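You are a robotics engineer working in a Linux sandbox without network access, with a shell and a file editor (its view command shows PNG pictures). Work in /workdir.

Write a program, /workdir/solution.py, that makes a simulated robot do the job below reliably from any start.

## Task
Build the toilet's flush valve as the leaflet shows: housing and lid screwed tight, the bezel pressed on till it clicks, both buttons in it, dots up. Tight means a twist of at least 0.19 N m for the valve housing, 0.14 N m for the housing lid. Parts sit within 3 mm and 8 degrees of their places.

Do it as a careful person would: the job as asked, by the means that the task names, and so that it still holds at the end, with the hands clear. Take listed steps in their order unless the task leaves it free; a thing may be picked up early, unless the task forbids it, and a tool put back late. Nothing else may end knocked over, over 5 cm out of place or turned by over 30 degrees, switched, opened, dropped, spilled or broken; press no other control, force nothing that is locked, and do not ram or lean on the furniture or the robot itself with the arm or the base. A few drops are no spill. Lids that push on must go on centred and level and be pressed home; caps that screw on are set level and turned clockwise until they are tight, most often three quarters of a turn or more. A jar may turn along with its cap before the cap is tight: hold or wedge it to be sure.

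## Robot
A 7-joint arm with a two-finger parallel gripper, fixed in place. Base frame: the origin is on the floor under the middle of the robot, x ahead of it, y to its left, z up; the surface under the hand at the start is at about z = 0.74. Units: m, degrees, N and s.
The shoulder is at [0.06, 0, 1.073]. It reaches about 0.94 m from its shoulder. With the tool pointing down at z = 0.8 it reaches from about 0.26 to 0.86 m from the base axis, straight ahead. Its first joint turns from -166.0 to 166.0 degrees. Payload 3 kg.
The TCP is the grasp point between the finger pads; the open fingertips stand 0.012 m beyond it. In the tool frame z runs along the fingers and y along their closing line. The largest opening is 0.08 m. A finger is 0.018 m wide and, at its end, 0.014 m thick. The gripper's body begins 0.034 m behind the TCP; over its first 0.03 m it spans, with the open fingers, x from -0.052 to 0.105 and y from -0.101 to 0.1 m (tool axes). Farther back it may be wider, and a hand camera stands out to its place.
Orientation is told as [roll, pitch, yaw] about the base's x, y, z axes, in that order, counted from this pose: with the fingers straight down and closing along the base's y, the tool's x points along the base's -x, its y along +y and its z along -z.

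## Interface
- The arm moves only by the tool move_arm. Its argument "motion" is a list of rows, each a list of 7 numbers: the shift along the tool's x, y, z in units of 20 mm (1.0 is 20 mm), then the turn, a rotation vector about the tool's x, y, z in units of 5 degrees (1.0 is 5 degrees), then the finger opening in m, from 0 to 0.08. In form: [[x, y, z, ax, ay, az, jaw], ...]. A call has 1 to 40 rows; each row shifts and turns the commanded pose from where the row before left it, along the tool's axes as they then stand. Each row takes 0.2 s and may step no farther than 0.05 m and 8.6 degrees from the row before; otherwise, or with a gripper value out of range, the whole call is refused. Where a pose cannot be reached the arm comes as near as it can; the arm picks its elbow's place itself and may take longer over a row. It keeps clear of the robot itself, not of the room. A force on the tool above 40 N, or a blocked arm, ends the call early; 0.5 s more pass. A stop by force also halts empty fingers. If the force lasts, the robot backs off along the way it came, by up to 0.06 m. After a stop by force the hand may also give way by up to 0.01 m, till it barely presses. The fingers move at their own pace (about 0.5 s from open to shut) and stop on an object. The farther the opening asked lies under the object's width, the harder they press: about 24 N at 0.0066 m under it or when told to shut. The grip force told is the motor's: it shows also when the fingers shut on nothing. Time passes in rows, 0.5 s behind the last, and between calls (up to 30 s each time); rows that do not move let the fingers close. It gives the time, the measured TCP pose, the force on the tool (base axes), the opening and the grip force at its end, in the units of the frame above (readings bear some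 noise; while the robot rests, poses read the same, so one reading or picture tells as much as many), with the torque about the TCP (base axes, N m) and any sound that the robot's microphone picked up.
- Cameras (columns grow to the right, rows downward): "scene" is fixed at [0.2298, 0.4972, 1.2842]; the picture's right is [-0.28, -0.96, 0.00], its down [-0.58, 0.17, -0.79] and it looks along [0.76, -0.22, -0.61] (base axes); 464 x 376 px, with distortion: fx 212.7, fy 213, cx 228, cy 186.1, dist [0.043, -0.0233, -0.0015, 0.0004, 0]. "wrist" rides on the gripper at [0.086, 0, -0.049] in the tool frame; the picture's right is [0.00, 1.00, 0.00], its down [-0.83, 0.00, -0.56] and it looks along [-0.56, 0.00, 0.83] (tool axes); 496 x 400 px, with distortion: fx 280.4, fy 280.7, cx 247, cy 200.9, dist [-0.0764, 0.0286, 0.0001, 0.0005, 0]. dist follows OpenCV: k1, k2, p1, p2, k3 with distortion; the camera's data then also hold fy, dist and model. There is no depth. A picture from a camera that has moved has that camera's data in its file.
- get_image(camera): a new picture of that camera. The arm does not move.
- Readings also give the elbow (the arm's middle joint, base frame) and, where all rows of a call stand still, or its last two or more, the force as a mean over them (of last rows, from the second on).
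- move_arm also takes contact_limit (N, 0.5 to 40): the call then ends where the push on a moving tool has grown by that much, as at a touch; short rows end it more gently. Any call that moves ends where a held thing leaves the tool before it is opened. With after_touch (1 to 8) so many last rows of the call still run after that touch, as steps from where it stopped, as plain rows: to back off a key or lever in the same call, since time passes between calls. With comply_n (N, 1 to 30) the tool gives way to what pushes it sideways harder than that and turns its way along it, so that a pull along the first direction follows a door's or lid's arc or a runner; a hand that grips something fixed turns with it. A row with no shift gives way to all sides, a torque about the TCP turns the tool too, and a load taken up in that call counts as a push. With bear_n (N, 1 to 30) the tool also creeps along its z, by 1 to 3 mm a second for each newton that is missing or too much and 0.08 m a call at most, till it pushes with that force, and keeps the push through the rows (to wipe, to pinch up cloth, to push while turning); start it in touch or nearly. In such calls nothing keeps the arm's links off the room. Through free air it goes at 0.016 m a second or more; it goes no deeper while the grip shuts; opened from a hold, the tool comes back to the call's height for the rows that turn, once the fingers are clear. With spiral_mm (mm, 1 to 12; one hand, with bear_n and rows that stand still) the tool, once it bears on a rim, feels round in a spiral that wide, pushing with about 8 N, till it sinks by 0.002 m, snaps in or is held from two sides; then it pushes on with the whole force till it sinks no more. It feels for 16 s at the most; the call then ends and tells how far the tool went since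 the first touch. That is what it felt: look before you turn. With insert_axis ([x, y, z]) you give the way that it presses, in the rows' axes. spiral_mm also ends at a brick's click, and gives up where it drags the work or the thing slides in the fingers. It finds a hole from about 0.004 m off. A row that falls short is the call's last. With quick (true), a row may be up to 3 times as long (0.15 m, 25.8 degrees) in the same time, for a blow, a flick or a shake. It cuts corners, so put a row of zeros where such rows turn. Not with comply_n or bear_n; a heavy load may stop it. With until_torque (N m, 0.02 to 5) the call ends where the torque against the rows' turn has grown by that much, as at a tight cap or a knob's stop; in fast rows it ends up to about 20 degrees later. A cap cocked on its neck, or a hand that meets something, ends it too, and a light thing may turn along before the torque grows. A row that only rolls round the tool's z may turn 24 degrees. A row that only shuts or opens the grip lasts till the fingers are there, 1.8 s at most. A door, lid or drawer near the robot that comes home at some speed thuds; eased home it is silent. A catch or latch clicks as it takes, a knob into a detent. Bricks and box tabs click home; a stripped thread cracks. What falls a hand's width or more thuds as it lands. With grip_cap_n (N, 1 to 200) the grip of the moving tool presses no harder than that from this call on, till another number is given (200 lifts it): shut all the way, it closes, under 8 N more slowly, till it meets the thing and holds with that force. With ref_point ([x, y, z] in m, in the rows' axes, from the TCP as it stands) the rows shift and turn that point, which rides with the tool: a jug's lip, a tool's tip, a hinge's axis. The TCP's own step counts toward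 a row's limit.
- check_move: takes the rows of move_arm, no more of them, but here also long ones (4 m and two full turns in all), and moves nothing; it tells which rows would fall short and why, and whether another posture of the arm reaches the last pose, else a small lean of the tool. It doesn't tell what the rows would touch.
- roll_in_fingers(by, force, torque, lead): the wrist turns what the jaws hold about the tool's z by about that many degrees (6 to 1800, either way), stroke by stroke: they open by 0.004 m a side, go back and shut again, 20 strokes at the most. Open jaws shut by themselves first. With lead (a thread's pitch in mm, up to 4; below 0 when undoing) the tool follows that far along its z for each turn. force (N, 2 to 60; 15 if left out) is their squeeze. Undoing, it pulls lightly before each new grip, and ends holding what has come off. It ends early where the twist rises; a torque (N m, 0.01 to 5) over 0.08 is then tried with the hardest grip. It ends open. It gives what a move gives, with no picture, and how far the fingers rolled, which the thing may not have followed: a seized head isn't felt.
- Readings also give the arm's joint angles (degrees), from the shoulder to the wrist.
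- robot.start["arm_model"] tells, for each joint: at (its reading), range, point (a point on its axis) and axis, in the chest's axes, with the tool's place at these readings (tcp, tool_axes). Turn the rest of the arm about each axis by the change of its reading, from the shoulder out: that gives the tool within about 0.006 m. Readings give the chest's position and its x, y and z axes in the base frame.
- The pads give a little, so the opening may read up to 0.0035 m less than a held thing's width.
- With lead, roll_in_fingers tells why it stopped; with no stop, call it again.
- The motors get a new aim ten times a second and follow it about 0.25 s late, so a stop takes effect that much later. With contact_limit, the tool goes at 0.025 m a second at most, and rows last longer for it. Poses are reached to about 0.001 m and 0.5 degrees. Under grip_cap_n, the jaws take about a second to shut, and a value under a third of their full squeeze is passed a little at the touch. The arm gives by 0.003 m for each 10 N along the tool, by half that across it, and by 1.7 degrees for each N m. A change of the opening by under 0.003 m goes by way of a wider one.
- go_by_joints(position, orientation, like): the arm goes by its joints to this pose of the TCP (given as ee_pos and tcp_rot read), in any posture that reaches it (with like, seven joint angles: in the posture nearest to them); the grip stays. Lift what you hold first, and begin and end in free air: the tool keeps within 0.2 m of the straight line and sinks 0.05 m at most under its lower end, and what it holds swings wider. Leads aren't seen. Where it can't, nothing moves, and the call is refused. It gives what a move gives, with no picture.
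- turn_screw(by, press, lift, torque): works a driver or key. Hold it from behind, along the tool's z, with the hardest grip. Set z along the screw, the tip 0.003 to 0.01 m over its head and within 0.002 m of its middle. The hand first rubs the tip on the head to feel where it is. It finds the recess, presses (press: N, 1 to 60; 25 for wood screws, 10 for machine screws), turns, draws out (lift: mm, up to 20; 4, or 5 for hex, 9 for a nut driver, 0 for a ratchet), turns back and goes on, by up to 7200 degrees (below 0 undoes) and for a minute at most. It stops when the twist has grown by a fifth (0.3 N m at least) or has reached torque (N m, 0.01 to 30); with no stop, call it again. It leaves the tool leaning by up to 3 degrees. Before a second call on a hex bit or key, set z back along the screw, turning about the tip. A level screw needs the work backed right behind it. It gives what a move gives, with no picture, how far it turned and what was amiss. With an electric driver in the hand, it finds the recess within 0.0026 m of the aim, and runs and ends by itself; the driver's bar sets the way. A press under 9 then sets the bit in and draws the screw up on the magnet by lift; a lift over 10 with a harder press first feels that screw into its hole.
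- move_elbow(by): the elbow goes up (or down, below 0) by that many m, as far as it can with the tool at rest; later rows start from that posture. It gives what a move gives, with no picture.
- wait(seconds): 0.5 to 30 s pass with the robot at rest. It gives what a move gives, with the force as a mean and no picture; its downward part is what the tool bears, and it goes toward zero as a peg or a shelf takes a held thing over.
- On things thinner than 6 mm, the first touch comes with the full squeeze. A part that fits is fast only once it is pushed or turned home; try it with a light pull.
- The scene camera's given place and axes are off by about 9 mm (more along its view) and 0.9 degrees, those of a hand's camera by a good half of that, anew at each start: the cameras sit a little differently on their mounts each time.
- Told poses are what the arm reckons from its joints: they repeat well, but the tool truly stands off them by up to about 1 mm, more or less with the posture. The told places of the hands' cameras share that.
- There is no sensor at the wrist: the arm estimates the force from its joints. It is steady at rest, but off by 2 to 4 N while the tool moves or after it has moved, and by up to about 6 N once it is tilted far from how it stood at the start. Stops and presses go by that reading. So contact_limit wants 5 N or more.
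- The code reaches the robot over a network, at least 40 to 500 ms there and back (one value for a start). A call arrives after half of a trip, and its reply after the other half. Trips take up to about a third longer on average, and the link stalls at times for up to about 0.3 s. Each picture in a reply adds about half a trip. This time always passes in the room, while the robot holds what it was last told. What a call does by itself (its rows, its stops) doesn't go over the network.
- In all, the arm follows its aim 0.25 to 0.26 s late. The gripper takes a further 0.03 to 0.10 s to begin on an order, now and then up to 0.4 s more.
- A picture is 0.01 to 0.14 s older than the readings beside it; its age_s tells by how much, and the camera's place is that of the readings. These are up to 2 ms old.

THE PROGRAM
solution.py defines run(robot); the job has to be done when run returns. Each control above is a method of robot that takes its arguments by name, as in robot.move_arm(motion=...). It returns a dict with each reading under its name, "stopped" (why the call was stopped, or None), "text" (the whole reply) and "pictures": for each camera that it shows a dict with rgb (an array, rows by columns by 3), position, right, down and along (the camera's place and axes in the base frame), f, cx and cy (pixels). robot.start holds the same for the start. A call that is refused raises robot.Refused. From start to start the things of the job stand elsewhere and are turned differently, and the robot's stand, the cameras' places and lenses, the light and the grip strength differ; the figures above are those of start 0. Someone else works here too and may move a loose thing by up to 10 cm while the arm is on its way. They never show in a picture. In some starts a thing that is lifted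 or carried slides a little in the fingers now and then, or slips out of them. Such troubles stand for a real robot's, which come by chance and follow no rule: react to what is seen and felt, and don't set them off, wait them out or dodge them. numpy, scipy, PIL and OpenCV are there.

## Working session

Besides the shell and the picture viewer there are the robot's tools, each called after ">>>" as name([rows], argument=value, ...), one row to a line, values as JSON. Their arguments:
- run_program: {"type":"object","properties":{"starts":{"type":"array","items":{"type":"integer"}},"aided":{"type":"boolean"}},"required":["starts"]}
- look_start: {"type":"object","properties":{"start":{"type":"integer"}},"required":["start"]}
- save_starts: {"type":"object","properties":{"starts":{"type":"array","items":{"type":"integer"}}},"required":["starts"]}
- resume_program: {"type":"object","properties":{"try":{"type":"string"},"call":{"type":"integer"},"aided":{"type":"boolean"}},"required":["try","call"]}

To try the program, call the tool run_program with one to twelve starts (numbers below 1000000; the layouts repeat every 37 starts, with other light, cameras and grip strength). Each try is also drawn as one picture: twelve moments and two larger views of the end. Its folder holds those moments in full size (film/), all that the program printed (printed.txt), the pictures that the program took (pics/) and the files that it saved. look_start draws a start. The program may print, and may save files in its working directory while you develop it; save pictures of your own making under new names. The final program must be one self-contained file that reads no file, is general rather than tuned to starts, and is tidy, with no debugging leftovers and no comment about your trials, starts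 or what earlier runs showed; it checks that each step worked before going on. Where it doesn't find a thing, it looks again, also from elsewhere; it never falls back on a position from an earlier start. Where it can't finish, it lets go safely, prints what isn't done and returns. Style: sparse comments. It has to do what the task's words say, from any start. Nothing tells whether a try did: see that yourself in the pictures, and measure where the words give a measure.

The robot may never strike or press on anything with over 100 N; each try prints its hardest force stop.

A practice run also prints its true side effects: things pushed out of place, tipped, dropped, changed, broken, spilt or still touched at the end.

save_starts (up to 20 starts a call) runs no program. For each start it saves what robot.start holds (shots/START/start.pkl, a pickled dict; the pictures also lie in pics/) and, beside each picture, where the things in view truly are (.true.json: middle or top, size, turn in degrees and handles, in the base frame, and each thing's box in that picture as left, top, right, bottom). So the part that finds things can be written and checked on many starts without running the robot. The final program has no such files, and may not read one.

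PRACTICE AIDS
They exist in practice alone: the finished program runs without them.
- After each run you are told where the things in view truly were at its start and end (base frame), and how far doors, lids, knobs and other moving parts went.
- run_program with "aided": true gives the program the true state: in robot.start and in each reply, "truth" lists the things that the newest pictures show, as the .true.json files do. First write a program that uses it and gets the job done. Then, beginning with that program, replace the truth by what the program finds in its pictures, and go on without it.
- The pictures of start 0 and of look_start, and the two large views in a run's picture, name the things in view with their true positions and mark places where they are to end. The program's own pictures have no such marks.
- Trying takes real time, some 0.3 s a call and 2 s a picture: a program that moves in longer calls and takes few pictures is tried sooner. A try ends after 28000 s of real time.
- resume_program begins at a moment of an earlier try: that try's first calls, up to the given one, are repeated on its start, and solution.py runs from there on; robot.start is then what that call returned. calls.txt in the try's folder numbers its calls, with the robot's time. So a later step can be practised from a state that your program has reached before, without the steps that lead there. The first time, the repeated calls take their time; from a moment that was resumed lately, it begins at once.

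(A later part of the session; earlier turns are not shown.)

```bash
cd /workdir; cat src/h_plan.py src/i_bench.py
```

```text
def held_pose(hold, tool):
    """Where a part is that sits in the fingers as hold says, when the tool is at that pose."""
    return np.r_[tool[:3] + tool_axes(*tool[3:]) @ hold[:3], tool[3], tool[4] + hold[4], hold[5]]


def hold_of(part, tool):
    """How a part sits in the fingers; its pose must be told from the tool's yaw."""
    return np.r_[(part[:3] - tool[:3]) @ tool_axes(*tool[3:]), 0, part[4] - tool[4], part[5]]


def tool_for(hold, place, yaw):
    """The tool pose that stands the held part upright at the place."""
    return np.r_[place - tool_axes(yaw, -hold[4]) @ hold[:3], yaw, -hold[4]]


def hand_depth(tilt):
    """How far over a surface the TCP has to stay for the hand to clear it."""
    corners = np.array([(-9, 12, 1.5), (9, 12, 1.5), (-52, -45, 3.5), (77, -34, 3.5), (97, -50, 3.5), (106, -60, 3.5)])
    return (corners @ (-np.sin(np.radians(tilt)), np.cos(np.radians(tilt)), 1)).max()


def tool_to_rest(name, hold, place, yaw, tilt):
    """The tool pose that has the held part as low over the place as it and the hand allow."""
    part = held_pose(hold, np.r_[0, 0, 0, yaw, tilt])
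    return np.r_[place - np.r_[middle_of(name, part)[:2], min(bottom_of(name, part), -hand_depth(tilt))], yaw, tilt]


def release_tilt(name, hold, aim):
    """A cost, and the tool's tilt at which to let a held part go so that it comes to rest tilted by aim."""
    exact, leeway, rated = wrap(aim - hold[4]), 25 if aim else STEADY[name], [(np.inf, -hold[4])]
    for tilt in np.arange(exact % 3 - 60, 72, 3):
        drop = max(0, hand_depth(tilt) + bottom_of(name, held_pose(hold, np.r_[0, 0, 0, 0, tilt])))
        if abs(tilt - exact) < leeway and drop < 7:
            rated.append((10 * abs(tilt - exact) / leeway + drop + abs(tilt) / 20, tilt))
    return min(rated)


def raised(pose, by):
    return pose + by * np.eye(len(pose))[2]


def yaws(place, wanted=None):
    """The tool's yaws that the wrist allows at a place: a spread, or those that equal the wanted one."""
    low, high = azimuth(place) + YAW_RANGE
    if wanted is None:
        return list(azimuth(place) + np.arange(-100, 195, 5))
    return [yaw for yaw in [low + (wanted - low) % 360] if yaw < high]


def arm_points(tool):
    """Flange, wrist and raised elbow, and the wrist's axis, which points to the arm's left."""
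    way = tool_axes(*tool[3:])[:, 2]
    flange = tool[:3] - WRIST_BACK * way
    inward = back = unit(SHOULDER - flange)
    for _ in range(3):
        aside = unit(back - (back @ way) * way)
        aside *= np.sign(aside @ inward)
        wrist = flange + WRIST_ASIDE * aside
        span, out = np.linalg.norm(wrist - SHOULDER), unit(wrist - SHOULDER)
        ahead = min((UPPER_ARM ** 2 - FOREARM ** 2 + span ** 2) / (2 * span), UPPER_ARM)
        rise, up = np.sqrt(max(UPPER_ARM ** 2 - ahead ** 2, 0)), unit(UP - out[2] * out)
        back = unit((ahead - span + ELBOW_CRANK * rise) * out + (rise + ELBOW_CRANK * (span - ahead)) * up)
    return flange, wrist, SHOULDER + ahead * out + rise * up, np.cross(way, aside)


def spare_reach(tool):
    """How far the arm is from its full stretch; below zero also where the wrist would end or flip over."""
    (_, wrist, elbow, left), axes = arm_points(tool), tool_axes(*tool[3:])
    span, rough = np.linalg.norm(wrist - SHOULDER), tool[3] - azimuth(tool)
    roll = rough + wrap(heading(left @ axes) - 90 - rough)
    bend = axes[:, 2] @ np.cross(unit(elbow - wrist), towards(azimuth(wrist) + 90))
    if not YAW_RANGE[0] - 4 < roll < YAW_RANGE[1] + 4:
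        return -1.0
    spare = min(UPPER_ARM + FOREARM - 3 - span, span - 215)
    if abs(tool[4]) > 16 and bend < 0.3:
        return min(spare, 1.0 if abs(tool[4]) < 34 and bend > 0 else -1.0)
    return spare


def clearance(tool, gap, points, floor, load=None):
    """The least distance from the hand, the arm and a held (name, hold) to the points, and from the arm to the table."""
    axes = tool_axes(*tool[3:])
    local = (points - tool[:3]) @ axes
    local[:, 1] = np.abs(local[:, 1])
    boxes = [((-20, 0, -160), (20, 102, -34)), ((-28, 0, -160), (28, 55, -60)), ((-52, 0, -88), (0, 17, -43)),
             ((0, 0, -100), (106, 15, -34)), ((-10, gap / 2, -9), (10, gap / 2 + 17, 12)),
             ((-11, gap / 2, -36), (11, gap / 2 + 32, -9))]
    distances = [np.linalg.norm(local - np.clip(local, *box), axis=1).min() for box in boxes]
    flange, wrist, elbow, left = arm_points(tool)
    for start, end, radius in ((tool[:3] - 135 * axes[:, 2], flange - 45 * axes[:, 2], 58), (flange, wrist, 60),
                               (wrist, elbow, 70), (wrist + 85 * left, 0.6 * wrist + 0.4 * elbow + 50 * left, 62)):
        share = np.clip((points - start) @ (end - start) / np.sum((end - start) ** 2), 0, 1)
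        distances += [np.linalg.norm(points - start - np.outer(share, end - start), axis=1).min() - radius,
                      min(start[2], end[2]) - radius - floor]
    if load:
        name, part = load[0], held_pose(load[1], tool)
        x, y, z = ((points - part[:3]) @ part_axes(part)).T
        distances.append(np.hypot(np.maximum(np.hypot(x, y) - RADIUS[name], 0), z - np.clip(z, 0, HEIGHT[name])).min())
    return min(distances)


def lowest(tool, load=None):
    """The height of the lowest point of the hand and a held (name, hold)."""
    return min(tool[2] - hand_depth(tool[4]), bottom_of(load[0], held_pose(load[1], tool)) if load else np.inf)


def poses_along(corners):
    for start, end in zip(corners, corners[1:]):
        steps = int(max(np.linalg.norm(end[:3] - start[:3]) / 15, np.abs(end[3:] - start[3:]).max() / 7)) + 1
        yield from np.linspace(start, end, steps + 1)[1:]


def routes(start, goal, floor):
    """Ways from one tool pose to another, the low and short ones first."""
    def at(pose, z):
        return np.r_[pose[:2], z, pose[3:]]

    way, top = goal[:2] - start[:2], max(start[2], goal[2])
    for low in np.arange(start[2], goal[2] - 30, 30):
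        for before in (80, 120, 160):
            foot = np.r_[goal[:2] - before * unit(way), low, goal[3:]]
            if np.linalg.norm(way) > before:
                yield [at(start, low), foot, at(foot, goal[2]), goal]
    for z in np.arange(top, max(top + 1, floor + 330), 30):
        first, last = at(start, z), at(goal, z)
        hub = np.r_[polar(540, azimuth(first + last - SHOULDER[[0, 1, 2, 0, 0]]))[:2], z]
        yield [first, last, goal]
        yield [first, np.r_[hub, start[3:]], np.r_[hub, goal[3:]], last, goal]
    for z in np.linspace(top, min(start[2], goal[2]), 6)[1:]:
        yield [at(start, max(z, start[2])), at(goal, max(z, goal[2])), goal]


# Heights of each part's foot over the table: where it meets the valve, where it is let go, where it ends.
HEIGHTS = dict(washer=(85, 41, 30), tube=(85, 38, 38), blue=(126, 66, 43), green=(126, 76, 73),
               housing=(126, 26, 20), lid=(126, 106.8, 100), bezel=(134, 121, 121), small=(155, 139, 139),
               large=(165, 139, 139))
ORDER = list(HEIGHTS)


class Bench:
    """Knows where things are, looks for them and moves the arm among them."""

    def __init__(self, robot):
        self.robot, self.arm = robot, Arm(robot)
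        self.floor, self.wood, self.base, self.leaflet = TABLE, None, None, None
        self.table, self.bare = None, None
        self.loose, self.built, self.load = {}, {}, None

    def seat(self, name):
        bezel = self.built.get("bezel") if name in BUTTONS else None
        place, spin = (self.base[:3], self.base[5] - 90) if bezel is None else (bezel[:3], bezel[5])
        if name in BUTTONS:
            place = place + BUTTONS[name][0] * towards(spin)
        return upright(np.r_[place[:2], self.floor + HEIGHTS[name][2]], spin)

    def on_valve(self, pose):
        return np.linalg.norm(pose[:2] - self.base[:2]) < 25 and not is_tipped(pose)

    def around(self, *but):
        return [("base", self.base)] + [entry for entry in self.built.items() if entry[0] not in but]

    def overview(self, middle):
        near = [viewpoint(polar(500, middle + aside), 380, middle + 2 * aside, 20) for aside in (38, 0, -38)]
        far = [viewpoint(polar(750, middle + aside), 380, middle + aside, 12) for aside in (-30, 0, 30)]
        beyond = [viewpoint(polar(770, middle + aside), 380, middle + aside + 180, 25) for aside in (30, 0, -30)]
        return near + far + beyond

    def outskirts(self, middle):
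        return [viewpoint(polar(radius, middle + aside), 370, middle + aside + yaw, 22)
                for radius, yaw, asides in ((430, 0, (-75, -50, -20, 20, 50, 75)), (660, 90, (60, 35, 12, -12, -35, -60)))
                for aside in asides]

    def tour(self, poses):
        views = []
        for pose in poses:
            if self.leaflet is None:
                self.arm.move(pose)
            elif not self.travel(pose):
                continue
            views.append(self.arm.look())
        return views

    def base_in(self, views):
        score, xy = max((found for view in views for found in base_candidates(view)), key=lambda found: found[0])
        return np.r_[xy, self.floor] if score > 0.28 else None

    def survey(self):
        arm, pictures = self.arm, self.robot.start["pictures"]
        base = self.base_in([View(pictures["scene"]), View(pictures["wrist"], gap=arm.gap)])
        arm.look()
        arm.move(np.r_[arm.pose[:2], max(arm.pose[2], TABLE + 290), arm.pose[3:]])
        middle = azimuth(arm.pose if base is None else base)
        views = self.tour(self.overview(middle))
        base = self.base_in(views)
        if base is None:
            views += self.tour(self.outskirts(middle))
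            base = self.base_in(views)
        if base is None:
            raise Trouble("the base plate is not to be seen")
        arm.move(viewpoint(base, 380, azimuth(base) + 175, 20))
        close = self.tour([viewpoint(base + 15 * UP, distance, azimuth(base) + yaw, tilt)
                           for distance, yaw, tilt in ((280, 175, 10), (240, 90, 15), (220, 0, 0), (240, -90, 15))])
        views += close
        self.floor = base[2] = calibrate(views, base) or TABLE
        self.wood = np.median(np.concatenate([view.tones[wood_mask(view) > 0] for view in views]), axis=0)
        self.base, match = fit(["base"], upright(base), close, (14, 14, 0, 0, 0, 0), search=(0, 1))
        if match < 0.3:
            raise Trouble("the base plate is not seen clearly")
        self.base = max((fit(["base", "plate"], upright(self.base[:3], spin), close, (1, 1, 0, 0, 0, 6), search=(5,))
                         for spin in azimuth(base) + np.arange(-84, 90, 12)), key=lambda found: found[1])[0]
        self.leaflet = locate_leaflet(views, self.wood, base)
        if self.leaflet is None:
            self.leaflet = np.r_[(base + 170 * towards(self.base[5]))[:2], self.base[5]]
        self.table = Grid(polar(550, azimuth(base)), 700, 2.0)
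        self.bare = seen_as("wood", views, self.wood, self.table, self.floor)[0].max(0)
        self.notice(LOOKS, views, self.table)

    def in_field(self, xy):
        """Which places are in reach and not under the leaflet."""
        back, aside = np.moveaxis((xy - self.leaflet[:2]) @ turn("z", self.leaflet[2])[:2, :2], -1, 0)
        radius = np.linalg.norm(xy - SHOULDER[:2], axis=-1)
        return ((back < 0) | (np.abs(aside) > LEAFLET_WIDTH / 2)) & (radius > 290) & (radius < 950)

    def standing(self):
        return [name for name, pose in self.loose.items() if not is_tipped(pose) and pose[2] < self.floor + 3]

    def notice(self, names, views, grid):
        """Notes where the views show the named parts standing, and returns those that they show."""
        allowed = self.in_field(grid.xy) & ~grid.within(self.base, 70)
        found = {name: locate(name, views, self.wood, grid, self.floor, allowed) for name in names}
        found = {name: pose for name, pose in found.items() if pose is not None}
        self.loose.update(found)
        return found

    def leads(self, name, views, grid):
        """Places of the table or the plate at which the views show something like the part."""
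        lugs = [placed(lug.skin(), self.base) for lug in SHAPES["plate"][1:]]
        places = traces(name, views, self.wood, grid, self.floor, self.clouds() + lugs, placed(SKIN["plate"], self.base))
        return [place for place in places
                if self.in_field(place[:2]) and self.bare[self.table.within(place, 110)].mean() > 0.3]

    def make_out(self, name, place, views):
        """How well, and in which pose, the part fits what the views show at the place."""
        if len(views) < 2:
            return 0.0, None
        for view in views:
            discount(view, ["base", "plate"], self.base, self.built.items())
        places = [place]
        if place[2] < self.floor + 1 and np.abs((place - self.base[:3]) @ part_axes(self.base)).max() < 70 + HEIGHT[name] / 2:
            places.append(place + PLATE * UP)
        pose, match = fit_fallen(name, places, views, self.wood, self.around() + list(self.loose.items()))
        return match, pose

    def study(self, name, place, earlier=()):
        """Looks at a place from all sides; if the part is there, notes how it lies."""
        self.loose.pop(name, None)
        first, views = azimuth(place) - 90, []
        for yaw in sorted(first + np.arange(0, 360, 90), reverse=bool(self.arm.pose[3] > first + 135)):
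            for distance, tilt in ((240, -5), (290, 0), (330, 15)):
                if self.travel(viewpoint(place + 15 * UP, distance, yaw, tilt)):
                    views.append(self.arm.look())
                    break
        views += nearest_views(earlier, place, max(0, 3 - len(views)))
        leads = self.leads(name, views, Grid(place, 120, 1.0)) if views and place[2] < self.floor + 1 else []
        leads = [lead for lead in leads if np.linalg.norm(lead - place) < 70]
        match, pose = self.make_out(name, (leads + [place])[0], views)
        if match > (0.15 if leads else 0.24):
            self.loose[name] = pose
        return name in self.loose

    def inspect(self, name):
        """Looks at the valve from two sides; returns the part's pose if it is on it, else None."""
        seat, views = self.seat(name), []
        first = np.clip(self.arm.pose[3], *(azimuth(seat) + YAW_RANGE))
        for yaw in (first, first + (100 if first < azimuth(seat) + 45 else -100)):
            views += self.tour([np.r_[seat[:2], self.over(name), yaw, 0]])
        others, oriented = self.around(name), name in ORIENTED
        for height in np.arange(seat[2], self.floor + HEIGHTS[name][0] + 5, 20):
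            pose, match = fit([name], np.r_[seat[:2], height, seat[3:]], views, (1.5, 1.5, 12, 0, 0, 8 * oriented),
                              others, (2, 5)[:1 + oriented])
            if name in BUTTONS:
                dots = mark_evidence(name, pose, views, [colours(view, self.wood) for view in views], others)
                match = match + 0.1 if dots > 0.1 else 0
            if match > 0.29:
                return pose
        return None

    def over(self, name):
        """A height at which the hand is clear of the valve with that part on it."""
        return self.floor + max(HEIGHTS[name][0], HEIGHTS[name][2] + HEIGHT[name]) + 35

    def search(self, name, near):
        """Looks for a part: about where it was, on the valve, over the table, then farther out."""
        self.loose.pop(name, None)
        spot = polar(np.clip(np.linalg.norm(near[:2] - SHOULDER[:2]), 420, 760), azimuth(near))
        close = [viewpoint(spot, 380, azimuth(spot) + yaw, 22) for yaw in (0, 90, 180)]
        for poses in (close, self.overview(azimuth(self.base)), self.outskirts(azimuth(self.base))):
            views = self.tour(poses)
            if not views:
                continue
            self.notice(self.standing(), views, self.table)
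            places = self.leads(name, views, self.table)[:4]
            if name in self.notice([name], views, self.table):
                seen = self.loose.pop(name)[:3]
                places = [seen] + [place for place in places if np.linalg.norm(place - seen) > 20]
            rated = [self.make_out(name, place, nearest_views(views, place, 3)) for place in places]
            for match, pose in sorted(rated, key=lambda found: -found[0]):
                if match > 0.15 and self.study(name, np.r_[middle_of(name, pose)[:2], self.floor], views):
                    return
            if poses is close and set(self.built) == set(ORDER[:ORDER.index(name)]):
                pose = self.inspect(name)
                if pose is not None:
                    self.loose[name] = pose
                    return
        if name not in BUTTONS or "bezel" not in self.built or not self.study(name, placed(34 * UP, self.built["bezel"])):
            raise Lost(f"the {name} is not to be found")

    def clouds(self, *but):
        """Points on the leaflet, the valve and the parts, thing by thing."""
        aside, up = np.mgrid[-1:1:36j, 0:LEAFLET_HEIGHT:22j].reshape(2, -1)
        face = np.c_[up * np.tan(np.radians(LEAFLET_LEAN)) - 5, aside * (LEAFLET_WIDTH / 2 + 5), up]
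        prop = np.c_[LEAFLET_DEPTH - face[:, 0] / 2, face[:, 1:]][::2]
        things = {"base": self.base, **self.loose, **self.built}
        return ([placed(np.r_[face, prop], upright(np.r_[self.leaflet[:2], self.floor], self.leaflet[2]))]
                + [placed(SKIN[name], pose) for name, pose in things.items() if name not in but])

    def obstacles(self, *but):
        plate = np.r_[lifted(np.mgrid[-65:66:6.5, -65:66:6.5].reshape(2, -1).T, PLATE - 4.5),
                      lifted(np.mgrid[-12:13:6, -85:86:6.8].reshape(2, -1).T, 3)]
        return np.concatenate([placed(plate, self.base)] + self.clouds(*but))

    def way_to(self, goal):
        """A route that keeps clear of everything known, or None."""
        arm, points = self.arm, self.obstacles()

        def room(pose):
            return clearance(pose, arm.gap, points, self.floor, self.load)

        margin = min(15, room(arm.pose) - 1, room(goal) - 1)
        reach = min(0, spare_reach(arm.pose) - 1)
        level = min(self.floor + 10, lowest(arm.pose, self.load) - 1, lowest(goal, self.load) - 1)
        for route in routes(arm.pose, goal, self.floor) if room(goal) > 0 and spare_reach(goal) > 0 else ():
            if all(spare_reach(pose) > reach and lowest(pose, self.load) > level and room(pose) > margin
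                   for pose in poses_along([arm.pose] + route)):
                return route
        return None

    def travel(self, goal):
        """Moves to a pose; tells whether the tool got there."""
        for _ in range(2):
            if self.arm.is_twisted():
                self.arm.untwist()
            route = self.way_to(goal)
            if route and self.arm.move(*route, speed=150 if self.load else 220):
                self.arm.raise_elbow()
                return True
            if not self.arm.is_twisted():
                break
        return False
```

```bash
cd /workdir; cat src/j_job.py src/k_run.py; cat dev/x_log.py dev/build.py dev/lg.sh
```

```text
# How far over its foot each standing part is gripped, and how wide it is there.
GRIP_HEIGHT = dict(washer=13.5, tube=73, blue=29, green=19, housing=80, lid=13.5, bezel=31, small=29, large=29)
WIDTH = dict(washer=43, tube=21, blue=43, green=39, housing=56, lid=59, bezel=54, small=37, large=42.2)
HOVER = 65

# A square grasp has the pads flat on the part, so that it can be turned and fitted; any other only moves it.
# rest is how the part is to lie once put down: yaw from the tool's, tilt and spin.
Grasp = namedtuple("Grasp", "cost tool jaw square rest")


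class Handler(Bench):
    """Picks parts up, carries them, and stands them on the table."""

    def __init__(self, robot):
        super().__init__(robot)
        self.grasp, self.fallen, self.failed = None, {}, []

    def fitting_yaws(self, name, hold):
        """The yaws at which the hand has room to fit a part that it holds so, the best first."""
        seat, points, rated = self.seat(name), self.obstacles(name, "base", *self.built), []
        for yaw in yaws(seat, seat[5] - hold[5] if name in ORIENTED else None):
            tool = tool_for(hold, np.r_[seat[:2], self.floor + HEIGHTS[name][1]], yaw)
            room = clearance(tool, WIDTH[name] + 16, points, self.floor)
            if room > 5 and spare_reach(tool) > 0:
                rated.append((abs(yaw - self.arm.pose[3]) / 10 - min(room, 30), yaw))
        return [yaw for _, yaw in sorted(rated)]

    def standing_grasps(self, name, any_way):
        part = self.loose[name]
        waist = placed(np.r_[BUTTONS[name][1] if name in BUTTONS else 0, 0, GRIP_HEIGHT[name]], part)
        options = [(abs(yaw - azimuth(part) - 30) / 25, yaw) for yaw in yaws(part)]
        if name in BUTTONS:
            options = [(0, yaw) for half in (0, 180) for yaw in yaws(part, part[5] + half)]
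        for (cost, yaw), tilt in product(options, (0, -15, -25, -32, 15, 25, 30, 35, 40, 45, 50) if any_way else (0,)):
            for short in (0, 5) if tilt > 25 and name != "washer" else (0,):
                tool = np.r_[waist - short * towards(azimuth(part)), yaw, tilt]
                tool[2] = max(tool[2], part[2] + hand_depth(tilt))
                yield Grasp(cost + abs(tilt) / 5 + short, tool, WIDTH[name] + 16, True, (0, 0, part[5] - yaw))

    def righting_grasps(self, name):
        """Grasps that stand a lying part up, or lay down one that is on its head."""
        part = self.loose[name]
        height = TIPPED[name].get(abs(nearest_rest(name, part)), GRIP_HEIGHT[name])
        waist = placed(np.r_[BUTTONS[name][1] if name in BUTTONS else 0, 0, height], part)
        options = [yaw for half in (0, 180) for yaw in yaws(part, part[3] + half)]
        inverted = nearest_rest(name, part) == 180
        for yaw in yaws(part)[::4] if inverted and name not in BUTTONS else options:
            for tilt, aim in product((-32, -25, -15, 0, 15, 25, 35, 45, 52), (90, -90) if inverted else (0,)):
                tool = np.r_[waist[:2], max(waist[2], bottom_of(name, part) + hand_depth(tilt)), yaw, tilt]
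                hold = hold_of(told_from(yaw, name, part), tool)
                cost = release_tilt(name, hold, aim)[0] + abs(tilt) / 20
                if cost < np.inf:
                    yield Grasp(cost, tool, WIDTH[name] + 16, True, (0, aim, hold[5]))

    def rough_grasps(self, name):
        part = self.loose[name]
        skin, shifts = placed(SKIN[name], part), (0, 30, -20) if HEIGHT[name] > 60 else (0,)
        for shift, askew in product(shifts, range(0, 360, 10)) if name in BUTTONS or is_tipped(part) else ():
            waist, quarter = placed((HEIGHT[name] / 2 + shift) * UP, part), 90 * round(askew / 90)
            for yaw in yaws(part, part[3] + part[5] - askew):
                along, across, _ = np.abs((skin - waist) @ turn("z", yaw)).T
                jaw = 2 * across[along < 16].max() + 14
                for tilt, lift in product((0, -15, -25, 15, 30, 45) if jaw < OPEN + 4 else (), (0, 6, 12)):
                    tool = np.r_[waist[:2], max(waist[2], skin[:, 2].min() + hand_depth(tilt)) + lift, yaw, tilt]
                    cost = 12 + 40 * is_tipped(part) + abs(askew - quarter) / 2.5 + abs(shift / 10) + abs(tilt / 5) + lift
                    if tool[2] - 12 < waist[2] + 2:
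                        yield Grasp(cost, tool, min(jaw, OPEN), False, (quarter, nearest_rest(name, part), 0))

    def best_grasp(self, name, any_way, ignoring=None, rough=True):
        """With any_way, the handiest grasp of all; without, the handiest that is fit for taking the part to the valve."""
        part, points, best = self.loose[name], self.obstacles(name, ignoring), None
        grasps = list(self.rough_grasps(name)) if any_way and rough else []
        if not is_tipped(part):
            grasps += self.standing_grasps(name, any_way)
        elif any_way:
            grasps += self.righting_grasps(name)
        for grasp in sorted(grasps, key=lambda grasp: grasp.cost):
            tool, limit = grasp.tool, best.cost if best else np.inf
            reach = min(spare_reach(tool), spare_reach(raised(tool, HOVER)))
            cost = grasp.cost + max(0, 12 - reach) + 25 * sum(np.abs(tool - other).max() < 12 for other in self.failed)
            if reach < (0 if any_way else 6) or cost >= limit:
                continue
            room = min(clearance(raised(tool, by), grasp.jaw, points, self.floor) for by in (0, HOVER / 2, HOVER))
            cost += max(0, 20 - room)
            if room > 5 and cost < limit:
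                if any_way or self.fitting_yaws(name, hold_of(told_from(tool[3], name, part), tool)):
                    best = grasp._replace(cost=cost)
        return best

    def grasp_when_due(self, name):
        """The grasp for taking a part to the valve, once the parts before it are fitted."""
        built, self.built = self.built, {other: self.seat(other) for other in ORDER[:ORDER.index(name)]}
        grasp, self.built = self.best_grasp(name, False), built
        return grasp

    def see_again(self, name):
        """Takes a picture from over a part and notes where it and its neighbours are; tells if it shows."""
        view, before, standing = self.arm.look(), self.loose[name], self.standing()
        found = self.notice(standing, [view], Grid(before, 130, 2.0))
        if name in standing:
            return name in found
        pose, match = fit([name], before, [view], (3, 3, 0, 2 * is_tipped(before), 0, 0), self.around(), (), HEIGHT[name] / 2)
        self.loose[name] = pose
        return match > 0.1

    def pick(self, name, any_way=False):
        """Lifts a part; returns False if it has no grasp of the kind asked for."""
        arm = self.arm
        for _ in range(6):
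            if name not in self.loose:
                self.search(name, self.base)
            grasp, before = self.best_grasp(name, any_way), self.loose[name]
            if grasp is None:
                return False
            arm.grip(grasp.jaw)
            if not self.travel(raised(grasp.tool, HOVER)):
                self.failed.append(grasp.tool)
                continue
            if not self.see_again(name):
                self.search(name, before)
                continue
            now = self.loose[name]
            turned = wrap(now[3] + now[5] - before[3] - before[5]) * (name in BUTTONS or is_tipped(now))
            tool = grasp.tool + np.r_[middle_of(name, now) - middle_of(name, before), turned, 0]
            room = clearance(tool, arm.gap, self.obstacles(name), self.floor)
            if np.abs(tool - grasp.tool).max() > 10 or room < 3:
                continue
            arm.move(raised(tool, HOVER - 10))
            if arm.move(tool, contact_limit=12) and self.close_on(name, grasp):
                self.carry(raised(arm.pose, 20), speed=60)
                return True
            self.failed.append(grasp.tool)
            arm.grip(grasp.jaw)
            arm.move(raised(arm.pose, HOVER))
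            if not self.on_valve(now) and not self.study(name, np.r_[middle_of(name, now)[:2], self.floor]):
                self.search(name, now)
        raise Trouble(f"the {name} could not be gripped")

    def close_on(self, name, grasp):
        arm, square, spin = self.arm, grasp.square, 4 * (name in ORIENTED and not is_tipped(self.loose[name]))
        seen = told_from(arm.pose[3], name, self.loose[name])
        if square:
            part, scan = seen, (0, 1, 5)[:2 + (spin > 0)]
            seen, match = fit([name], part, [arm.look()], (4, 4, 0, 0, 0, spin), search=scan)
            if match > 0.15:
                arm.move(arm.pose + np.r_[seen[:3] - part[:3], 0, 0], contact_limit=12)
            elif not is_tipped(part):
                return False
        arm.grip(0)
        if not (WIDTH[name] - 6 < arm.gap < WIDTH[name] + 2 if square else arm.gap > 3):
            return False
        view = arm.look()
        seen = told_from(arm.pose[3], name, seen)
        if square:
            seen = max((fit([name], seen, [view], (2, 2, 0.5, 0, 0, spin), search=scan) for scan in ((), (0, 1))),
                       key=lambda found: found[1])[0]
        self.load, self.grasp = (name, hold_of(seen, arm.pose)), grasp
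        del self.loose[name]
        return True

    def check_hold(self):
        if "left the tool" in (self.arm.reply["stopped"] or ""):
            self.arm.stay(3)
        if self.arm.gap < 3:
            name, self.load = self.load[0], None
            self.fallen[name] = self.arm.pose
            raise Trouble(f"the {name} slipped out")

    def carry(self, *poses, **options):
        self.arm.move(*poses, **options)
        self.check_hold()

    def bring(self, goal):
        arrived = self.travel(goal)
        self.check_hold()
        return arrived

    def look_at_hold(self):
        """Takes a picture and notes how the held part now sits in the fingers."""
        view = self.arm.look()
        self.check_hold()
        name, hold = self.load
        expected, spin = held_pose(hold, self.arm.pose), 6 * (name == "bezel")
        pivot = (self.arm.pose[:3] - expected[:3]) @ part_axes(expected)[:, 2]

        def slid(down, scan):
            return fit([name], raised(expected, -down), [view], (3, 1, 4, 0, 8, spin), (), scan, pivot)

        seen, match = fit([name], expected, [view], (0.3, 0.3, 0.1, 0, 0.1, spin), pivot=pivot)
        tries = [slid(0, ()), slid(2, (0, 2, 4))] + [slid(down, (0, 2, 4)) for down in (8, 14) if match < 0.2]
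        moved, better = max(tries, key=lambda found: found[1])
        self.grasp = self.grasp._replace(square=max(match, better) > 0.14)
        seen = moved if self.grasp.square and better > 1.2 * match + 0.03 else np.r_[expected[:5], seen[5]]
        self.load = name, hold_of(seen, self.arm.pose)
        return view, seen

    def let_go(self, rise):
        self.arm.grip(self.arm.gap + 14)
        self.load = None
        self.arm.move(raised(self.arm.pose, rise), speed=100)

    def free_spots(self, start):
        """Bare places of the table within easy reach, the nearest to start and the base first."""
        grid = self.table
        free = (grid.ring_mean(self.bare, 0, 70) > 0.9) & grid.within(SHOULDER, 700) & ~grid.within(SHOULDER, 400)
        free &= ~grid.within(self.base, 160)
        spots, points = lifted(grid.xy[::14, ::14][free[::14, ::14]], self.floor), self.obstacles()
        reach = np.where(points[:, 2] > self.floor + 40, 125, 70)
        cost = [np.linalg.norm(spot - start[:3]) + np.linalg.norm(spot - self.base[:3]) / 2
                + 10 * max(0, (reach - np.linalg.norm(points[:, :2] - spot[:2], axis=1)).max()) for spot in spots]
        return spots[np.argsort(cost)]

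    def resting_pose(self, spot, tool):
        yaw, tilt, spin = self.grasp.rest
        return resting(self.load[0], spot, tool[3] + yaw, tilt, spin)

    def places_to_rest(self):
        """Spots and tool poses for putting the held part down; first those where it can well be taken again."""
        arm, (name, hold), points = self.arm, self.load, self.obstacles()
        cost, tilt = release_tilt(name, hold, self.grasp.rest[1])
        tilt = tilt if self.grasp.square and cost < np.inf else arm.pose[4]
        for choosy, spot in product((True, False), self.free_spots(arm.pose)[:120]):
            same = arm.pose[3] + azimuth(spot) - azimuth(arm.pose)
            for yaw in sorted(yaws(spot)[::4], key=lambda yaw: abs(yaw - same)):
                tool = tool_to_rest(name, hold, spot, yaw, tilt)
                if spare_reach(tool) > 10 and clearance(tool, OPEN, points, self.floor, self.load) > 15:
                    self.loose[name] = self.resting_pose(spot, tool)
                    tipped = is_tipped(self.loose[name])
                    again = self.best_grasp(name, True, rough=False) if tipped else self.grasp_when_due(name)
                    del self.loose[name]
                    if again and again.cost < 12 or not choosy:
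                        yield spot, tool
                        break

    def set_down(self):
        """Puts the held part on a free spot, as upright as the grasp allows."""
        name = self.load[0]
        for spot, tool in islice(self.places_to_rest(), 0, 30, 5):
            if self.bring(raised(tool, 20 if self.grasp.square else 35)):
                break
        else:
            raise Trouble(f"there is no room to put the {name} down")
        if self.grasp.square:
            self.look_at_hold()
            cost, tilt = release_tilt(name, self.load[1], self.grasp.rest[1])
            tilt = np.clip(tilt, tool[4] - 8, tool[4] + 8) if cost < np.inf else tool[4]
            tool = tool_to_rest(name, self.load[1], spot, tool[3], tilt)
        self.carry(raised(tool, 15 if self.grasp.square else 30), raised(tool, -1), contact_limit=7)
        pose = self.resting_pose(spot, tool)
        self.let_go(HOVER)
        if self.grasp.square and not is_tipped(pose):
            self.loose[name] = pose
        elif not self.study(name, spot):
            self.fallen[name] = spot

    def fetch(self, name):
        """Takes a part with the fingers straight down, first moving it or what is in its way."""
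        for _ in range(8):
            if self.pick(name):
                return
            if not self.pick(name, any_way=True):
                blocking = [other for other in self.loose if other != name and self.best_grasp(name, True, other)]
                if not any(self.pick(other, any_way=True) for other in blocking):
                    break
            self.tidy_up()
        raise Trouble(f"the {name} is out of reach")

    def tidy_up(self):
        """Puts down what the hand holds, and finds what has fallen."""
        if self.load:
            self.set_down()
        for name in list(self.fallen):
            self.arm.grip(OPEN)
            self.search(name, self.fallen.pop(name))


THREADED = ("housing", "lid")
PITCH, RUNNING_GRIP, TIGHTENING_GRIP, TIGHT = 4.0, 13, 22, 0.3


class Job(Handler):
    """Fits the parts, one after the other."""

    def clear_the_way(self, name):
        """Moves the later parts that the hand could not take straight to the valve when their turn comes."""
        for later in ORDER[ORDER.index(name) + 1:]:
            if later in self.loose and not self.grasp_when_due(later) and self.pick(later, any_way=True):
                self.tidy_up()

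    def line_up(self, name):
        """Holds the part just over its place, by what the pictures show of both."""
        arm, seat = self.arm, self.seat(name)
        place = np.r_[seat[:2], self.floor + HEIGHTS[name][0] + 10]
        choices = self.fitting_yaws(name, self.load[1])
        if not choices or not self.bring(raised(tool_for(self.load[1], place, choices[0]), 12)):
            raise Trouble(f"there is no room to fit the {name}")
        yaw, mark = choices[0], "bezel" if name in BUTTONS else "base"
        for _ in range(4):
            view, seen = self.look_at_hold()
            if not self.grasp.square or abs(self.load[1][4]) > 14:
                raise Trouble(f"the {name} sits askew in the fingers")
            known = dict(self.around())[mark]
            found, match = fit([mark], known, [view], (1, 1, 0, 0, 0, 0), self.around(mark)[1:] + [(name, seen)])
            if match > 0.2:
                place[:2] = seat[:2] + found[:2] - known[:2]
            if name in ORIENTED:
                yaw += wrap(seat[5] - self.load[1][5] - yaw)
            goal = tool_for(self.load[1], place, yaw)
            settled = np.linalg.norm(goal[:3] - arm.pose[:3]) < 0.6 and np.abs(goal[3:] - arm.pose[3:]).max() < 1
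            self.carry(goal, speed=50)
            if settled:
                break

    def foot(self):
        return held_pose(self.load[1], self.arm.pose)[2] - self.floor

    def insert(self, name):
        """Lowers the held part onto the valve as far as the hand goes with it."""
        arm, release = self.arm, HEIGHTS[name][1]
        rests = name not in ("washer", "blue", "green")
        for aside in (0, 0, 0.8, -0.8):
            self.line_up(name)
            top = arm.pose + np.r_[aside * towards(arm.pose[3]), 0, 0]
            arm.heard.clear()
            self.carry(top, raised(top, release - 3 * rests - self.foot()), speed=40, contact_limit=12)
            if name == "bezel" and not arm.heard:
                self.carry(raised(arm.pose, release - 7 - self.foot()), speed=20, contact_limit=25)
            if self.foot() < release + 2 and (name != "bezel" or arm.heard):
                return
            self.carry(top, speed=50)
        raise Trouble(f"the {name} does not go on")

    def screw(self, name, height):
        """Turns a part clockwise, stroke by stroke, till the pads slip on it under a measured grip."""
        arm, home = self.arm, self.floor + HEIGHTS[name][2] + GRIP_HEIGHT[name]

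        def twist(by, **options):
            arm.move(np.r_[arm.pose[:2], max(arm.pose[2] - PITCH * by / 360, home), arm.pose[3] - by, 0], **options)
            return arm.twist()

        for _ in range(7):
            arm.grip(WIDTH[name] + 12)
            arm.look()
            arm.move(*(np.r_[self.base[:2], height, yaw, 0] for yaw in (arm.pose[3], azimuth(self.base) + 185)))
            arm.grip(0, cap=RUNNING_GRIP)
            twist(210, until_torque=0.3)
            arm.grip(0, cap=TIGHTENING_GRIP)
            twists = [twist(6) for _ in range(4)]
            while 0.15 < np.mean(twists[-4:]) < TIGHT and len(twists) < 13:
                twists.append(twist(6))
            height = arm.pose[2]
            if np.mean(twists[-4:]) >= TIGHT:
                return True
        return False

    def is_seated(self, name, pose):
        off = pose - self.seat(name)
        return self.on_valve(pose) and np.abs(off[:3]).max() < 2.5 and (name not in ORIENTED or abs(wrap(off[5])) < 6)

    def put_on(self, name):
        """Takes a part to the valve and makes it fast there; tells whether that worked."""
        self.clear_the_way(name)
        pose = self.loose.get(name)
        there = pose is not None and self.on_valve(pose) and pose[2] < self.floor + HEIGHTS[name][1] + 2.5
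        if there and name in THREADED:
            self.arm.grip(WIDTH[name] + 12)
            if not self.travel(np.r_[self.base[:2], self.over(name), azimuth(self.base) + 185, 0]):
                raise Trouble(f"there is no room to turn the {name}")
        elif not there or name == "bezel" or not self.is_seated(name, pose):
            self.fetch(name)
            self.insert(name)
            pose, self.load = held_pose(self.load[1], self.arm.pose), None
        fast = name not in THREADED or self.screw(name, pose[2] + GRIP_HEIGHT[name])
        self.let_go(max(0, self.over(name) - self.arm.pose[2]))
        self.loose[name] = self.seat(name)
        pose = self.inspect(name)
        if pose is None:
            self.fallen[name] = self.base
        elif fast and self.is_seated(name, pose):
            self.built[name] = pose if name == "bezel" else self.seat(name)
            del self.loose[name]
        else:
            self.loose[name] = pose
        return name in self.built

    def add(self, name):
        """Fits a part, starting afresh when it falls or does not end up in its place."""
        for _ in range(8):
            try:
                self.tidy_up()
                if self.put_on(name):
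                    return
                reason = f"the {name} does not sit fast in its place"
            except Lost:
                raise
            except Trouble as trouble:
                reason = str(trouble)
        raise Trouble(reason)

    def withdraw(self):
        """Puts down what the hand still holds and takes the hand up out of the way."""
        if self.load:
            with suppress(Trouble):
                self.set_down()
        if self.load:
            self.arm.move(np.r_[self.arm.pose[:2], self.floor + 10, self.arm.pose[3:]], contact_limit=7)
            self.let_go(HOVER)
        if self.table is not None:
            self.travel(np.r_[polar(450, azimuth(self.base))[:2], self.floor + 330, azimuth(self.base), 0])


def run(robot):
    job = Job(robot)
    try:
        job.survey()
        for name in ORDER:
            job.add(name)
        print("The valve is built.")
    except (Trouble, robot.Refused) as trouble:
        print(f"Stopped: {trouble}. Not fitted: {', '.join(name for name in ORDER if name not in job.built)}.")
    job.withdraw()


import time as _time, pickle as _pickle, traceback as _tb, sys as _sys
np.set_printoptions(suppress=True, linewidth=200, precision=2)
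_LOG=open('log.txt','w'); _N=[0]; _FITS=[]; _TRUTH={}; _JOINTS=[]
def _log(*a): print(*a,file=_LOG,flush=True)
class _Robot:
    def __init__(s,r): s._r=r; s.start=r.start
    def __getattr__(s,n):
        f=getattr(s._r,n)
        if n=='Refused': return f
        def g(**k):
            r=f(**k); _N[0]+=1
            if n=='get_image':
                for t in r.get('truth',()): _TRUTH[t['name']]=t
                return r
            _JOINTS.append((_N[0],r['ee_pos'],r['tcp_rot'],r['joint angles']))
            o={a:b for a,b in k.items() if a!='motion'}
            still=n=='move_arm' and not np.any(np.array(k['motion'])[:,:6])
            ex=[l for l in r['text'].split('\n') if l.split(':')[0] not in('t','ee_pos','tcp_rot','wrist_force','torque','finger_gap','grasp_force','joint angles','elbow','chest position','chest axes','mean force',"joints allow a turn about the tool's z of") and l.strip()]
            if not(still and not o and not ex):
                _log(f'  #{_N[0]} t={r.get("t",0):.0f}',n if n!='move_arm' else ('stay' if still else f'mv{len(k["motion"])}'),o or '',(1000*np.array(r['ee_pos'])).round(1),np.round(r['tcp_rot']),'F',np.round(r['wrist_force']),'Tz',r['torque'][2],'gap',round(1000*r['finger_gap'],1),r['grasp_force'],' | '.join(ex)[:300])
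            return r
        return g
_fit=fit
def fit(names,pose,views,slack,others=(),search=(),pivot=0.0):
    p,q=_fit(names,pose,views,slack,others,search,pivot); f=_sys._getframe(1)
    while f.f_code.co_name[0]=='<': f=f.f_back
    c=f.f_code.co_name
    if c not in('fit_standing','survey','rated'):
        _log(f'    fit@{c} #{_N[0]}',names,'d',p-pose,f'q={q:.2f}')
        _FITS.append((c,names,np.array(pose),p,q,[(v.n,v.gap) for v in views],slack,list(others),search,pivot))
    return p,q
_look=Arm.look
def _lk(s):
    v=_look(s); v.n=_N[0]; return v
Arm.look=_lk
def _wrap(cls,n):
    f=getattr(cls,n)
    def g(s,*a,**k):
        if n not in('make_out','best_grasp','leads','notice'): _log('>',n,*[x for x in a if isinstance(x,(str,bool))],k or '')
        try: r=f(s,*a,**k)
        except Trouble as e:
            if not hasattr(e,'seen'): e.seen=1; _log('!! trouble',e); print(f'#{_N[0]}',e)
            raise
        if n=='notice': _log('    noticed',*[f'{a}{b[[0,1,5]].round(1)}' for a,b in r.items()])
        if n=='survey': _log('    base',s.base,'leaflet',s.leaflet,'mount',s.arm.mount,'cpu',_time.process_time())
        if n=='study':
            t=[t for b,t in _TRUTH.items() if a[0] in b.split() and (a[0]!='housing' or 'lid' not in b)]; p=s.loose.get(a[0])
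            _log('    studied',a[0],r,'' if p is None else (middle_of(a[0],p).round(1),p[3:].round()),'truth',[(t['centre'],t['yaw'],t.get('tilt')) for t in t])
        if n=='make_out' and r[0]:
            _log(f'    made out q={r[0]:.2f}',middle_of(a[0],r[1]).round(),r[1][3:].round()); _FITS.append(('made',[a[0]],a[1],r[1],r[0],[(v.n,v.gap) for v in a[2]],None,s.around()+list(s.loose.items()),(),0))
        if n=='best_grasp' and r and 'rough' not in k: _log('    grasp',round(r.cost),r.tool.round(),r.square,np.round(r.rest))
        if n=='leads': _log('    leads',*[p[:2].round() for p in r])
        return r
    setattr(cls,n,g)
for _n in 'survey notice search pick set_down insert inspect screw add study make_out best_grasp leads put_on tidy_up withdraw'.split():
    if hasattr(Job,_n): _wrap(Job,_n)
_init=Job.__init__; _JOB=[]
def _i(s,r): _init(s,r); _JOB.append(s)
Job.__init__=_i
_run=run
def run(robot):
    try: _run(_Robot(robot))
    except Exception: _log(_tb.format_exc()); print(_tb.format_exc().splitlines()[-1])
    j=_JOB[0]; _log('end cpu',_time.process_time())
    _pickle.dump(dict(fits=_FITS,mount=j.arm.mount,floor=j.floor,wood=j.wood,base=j.base,leaflet=j.leaflet,loose=j.loose,built=j.built,joints=_JOINTS),open('state.pkl','wb'))
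import glob,sys
def text(extra=()):
    return ''.join(open(f).read() for f in sorted(glob.glob('/workdir/src/[a-z]_*.py')))+''.join(open('/workdir/dev/'+e).read() for e in extra)
open('/workdir/dev/S.py','w').write(text())
if __name__=='__main__': open('/workdir/solution.py','w').write(text(sys.argv[1:]))
#!/bin/bash
# lg.sh run from-pattern nlines
awk "/$2/,0" /workdir/runs/$1/log.txt | sed 's/the commanded pose.*//; s/ Tz [-0-9.]*//; s/-0\. /0 /g; s/\. / /g; s/  */ /g; s/the force on the tool changed by as much as was asked/CONTACT/; s/contact_limit/cl/; s/grip_cap_n/cap/' | cut -c1-${4:-150} | head -$3
```

```bash
cd /workdir/dev; python3 build.py x_log.py; python3 -c "import ast;ast.parse(open('/workdir/solution.py').read())"; cat /tmp/kjm.txt | cut -c1-200; tail -3 /tmp/kmd.txt | cut -c1-200
```

```text
0 0 ok blue-15 moved bezel[757. 386.] room20 17s
1 0 ok moved bezel[561. 373.] room15 11s
2 0 ok washer-25 moved tube[ 466. -127.] room19 12s
3 0 ok lid-15 moved blue[521. 212.] room21 11s
4 0 ok blue-15 small15 large-15 moved tube[468. 338.] room16 11s
5 0 ok moved green[828. 117.] green-15 bezel-15 small-25 room13 15s
6 0 ok tube-15 housing-15 moved small[533. 404.] room20 11s
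18 1 ok bezel-15 small(r)0 moved large[551. 101.] large0 drop lid[ 84. -25.   0.][275. 180.] lid-25 lid25 room10 18s
19 1 ok bezel-15 large(r)0 moved housing[536. 372.] drop housing[  48. -146.    0.][104.  90.] housing(r)0 housing25 room7 14s
20 1 ok moved tube[702.  60.] drop housing[ 66. 117.   0.][163.  90.] housing-25 room7 13s
```

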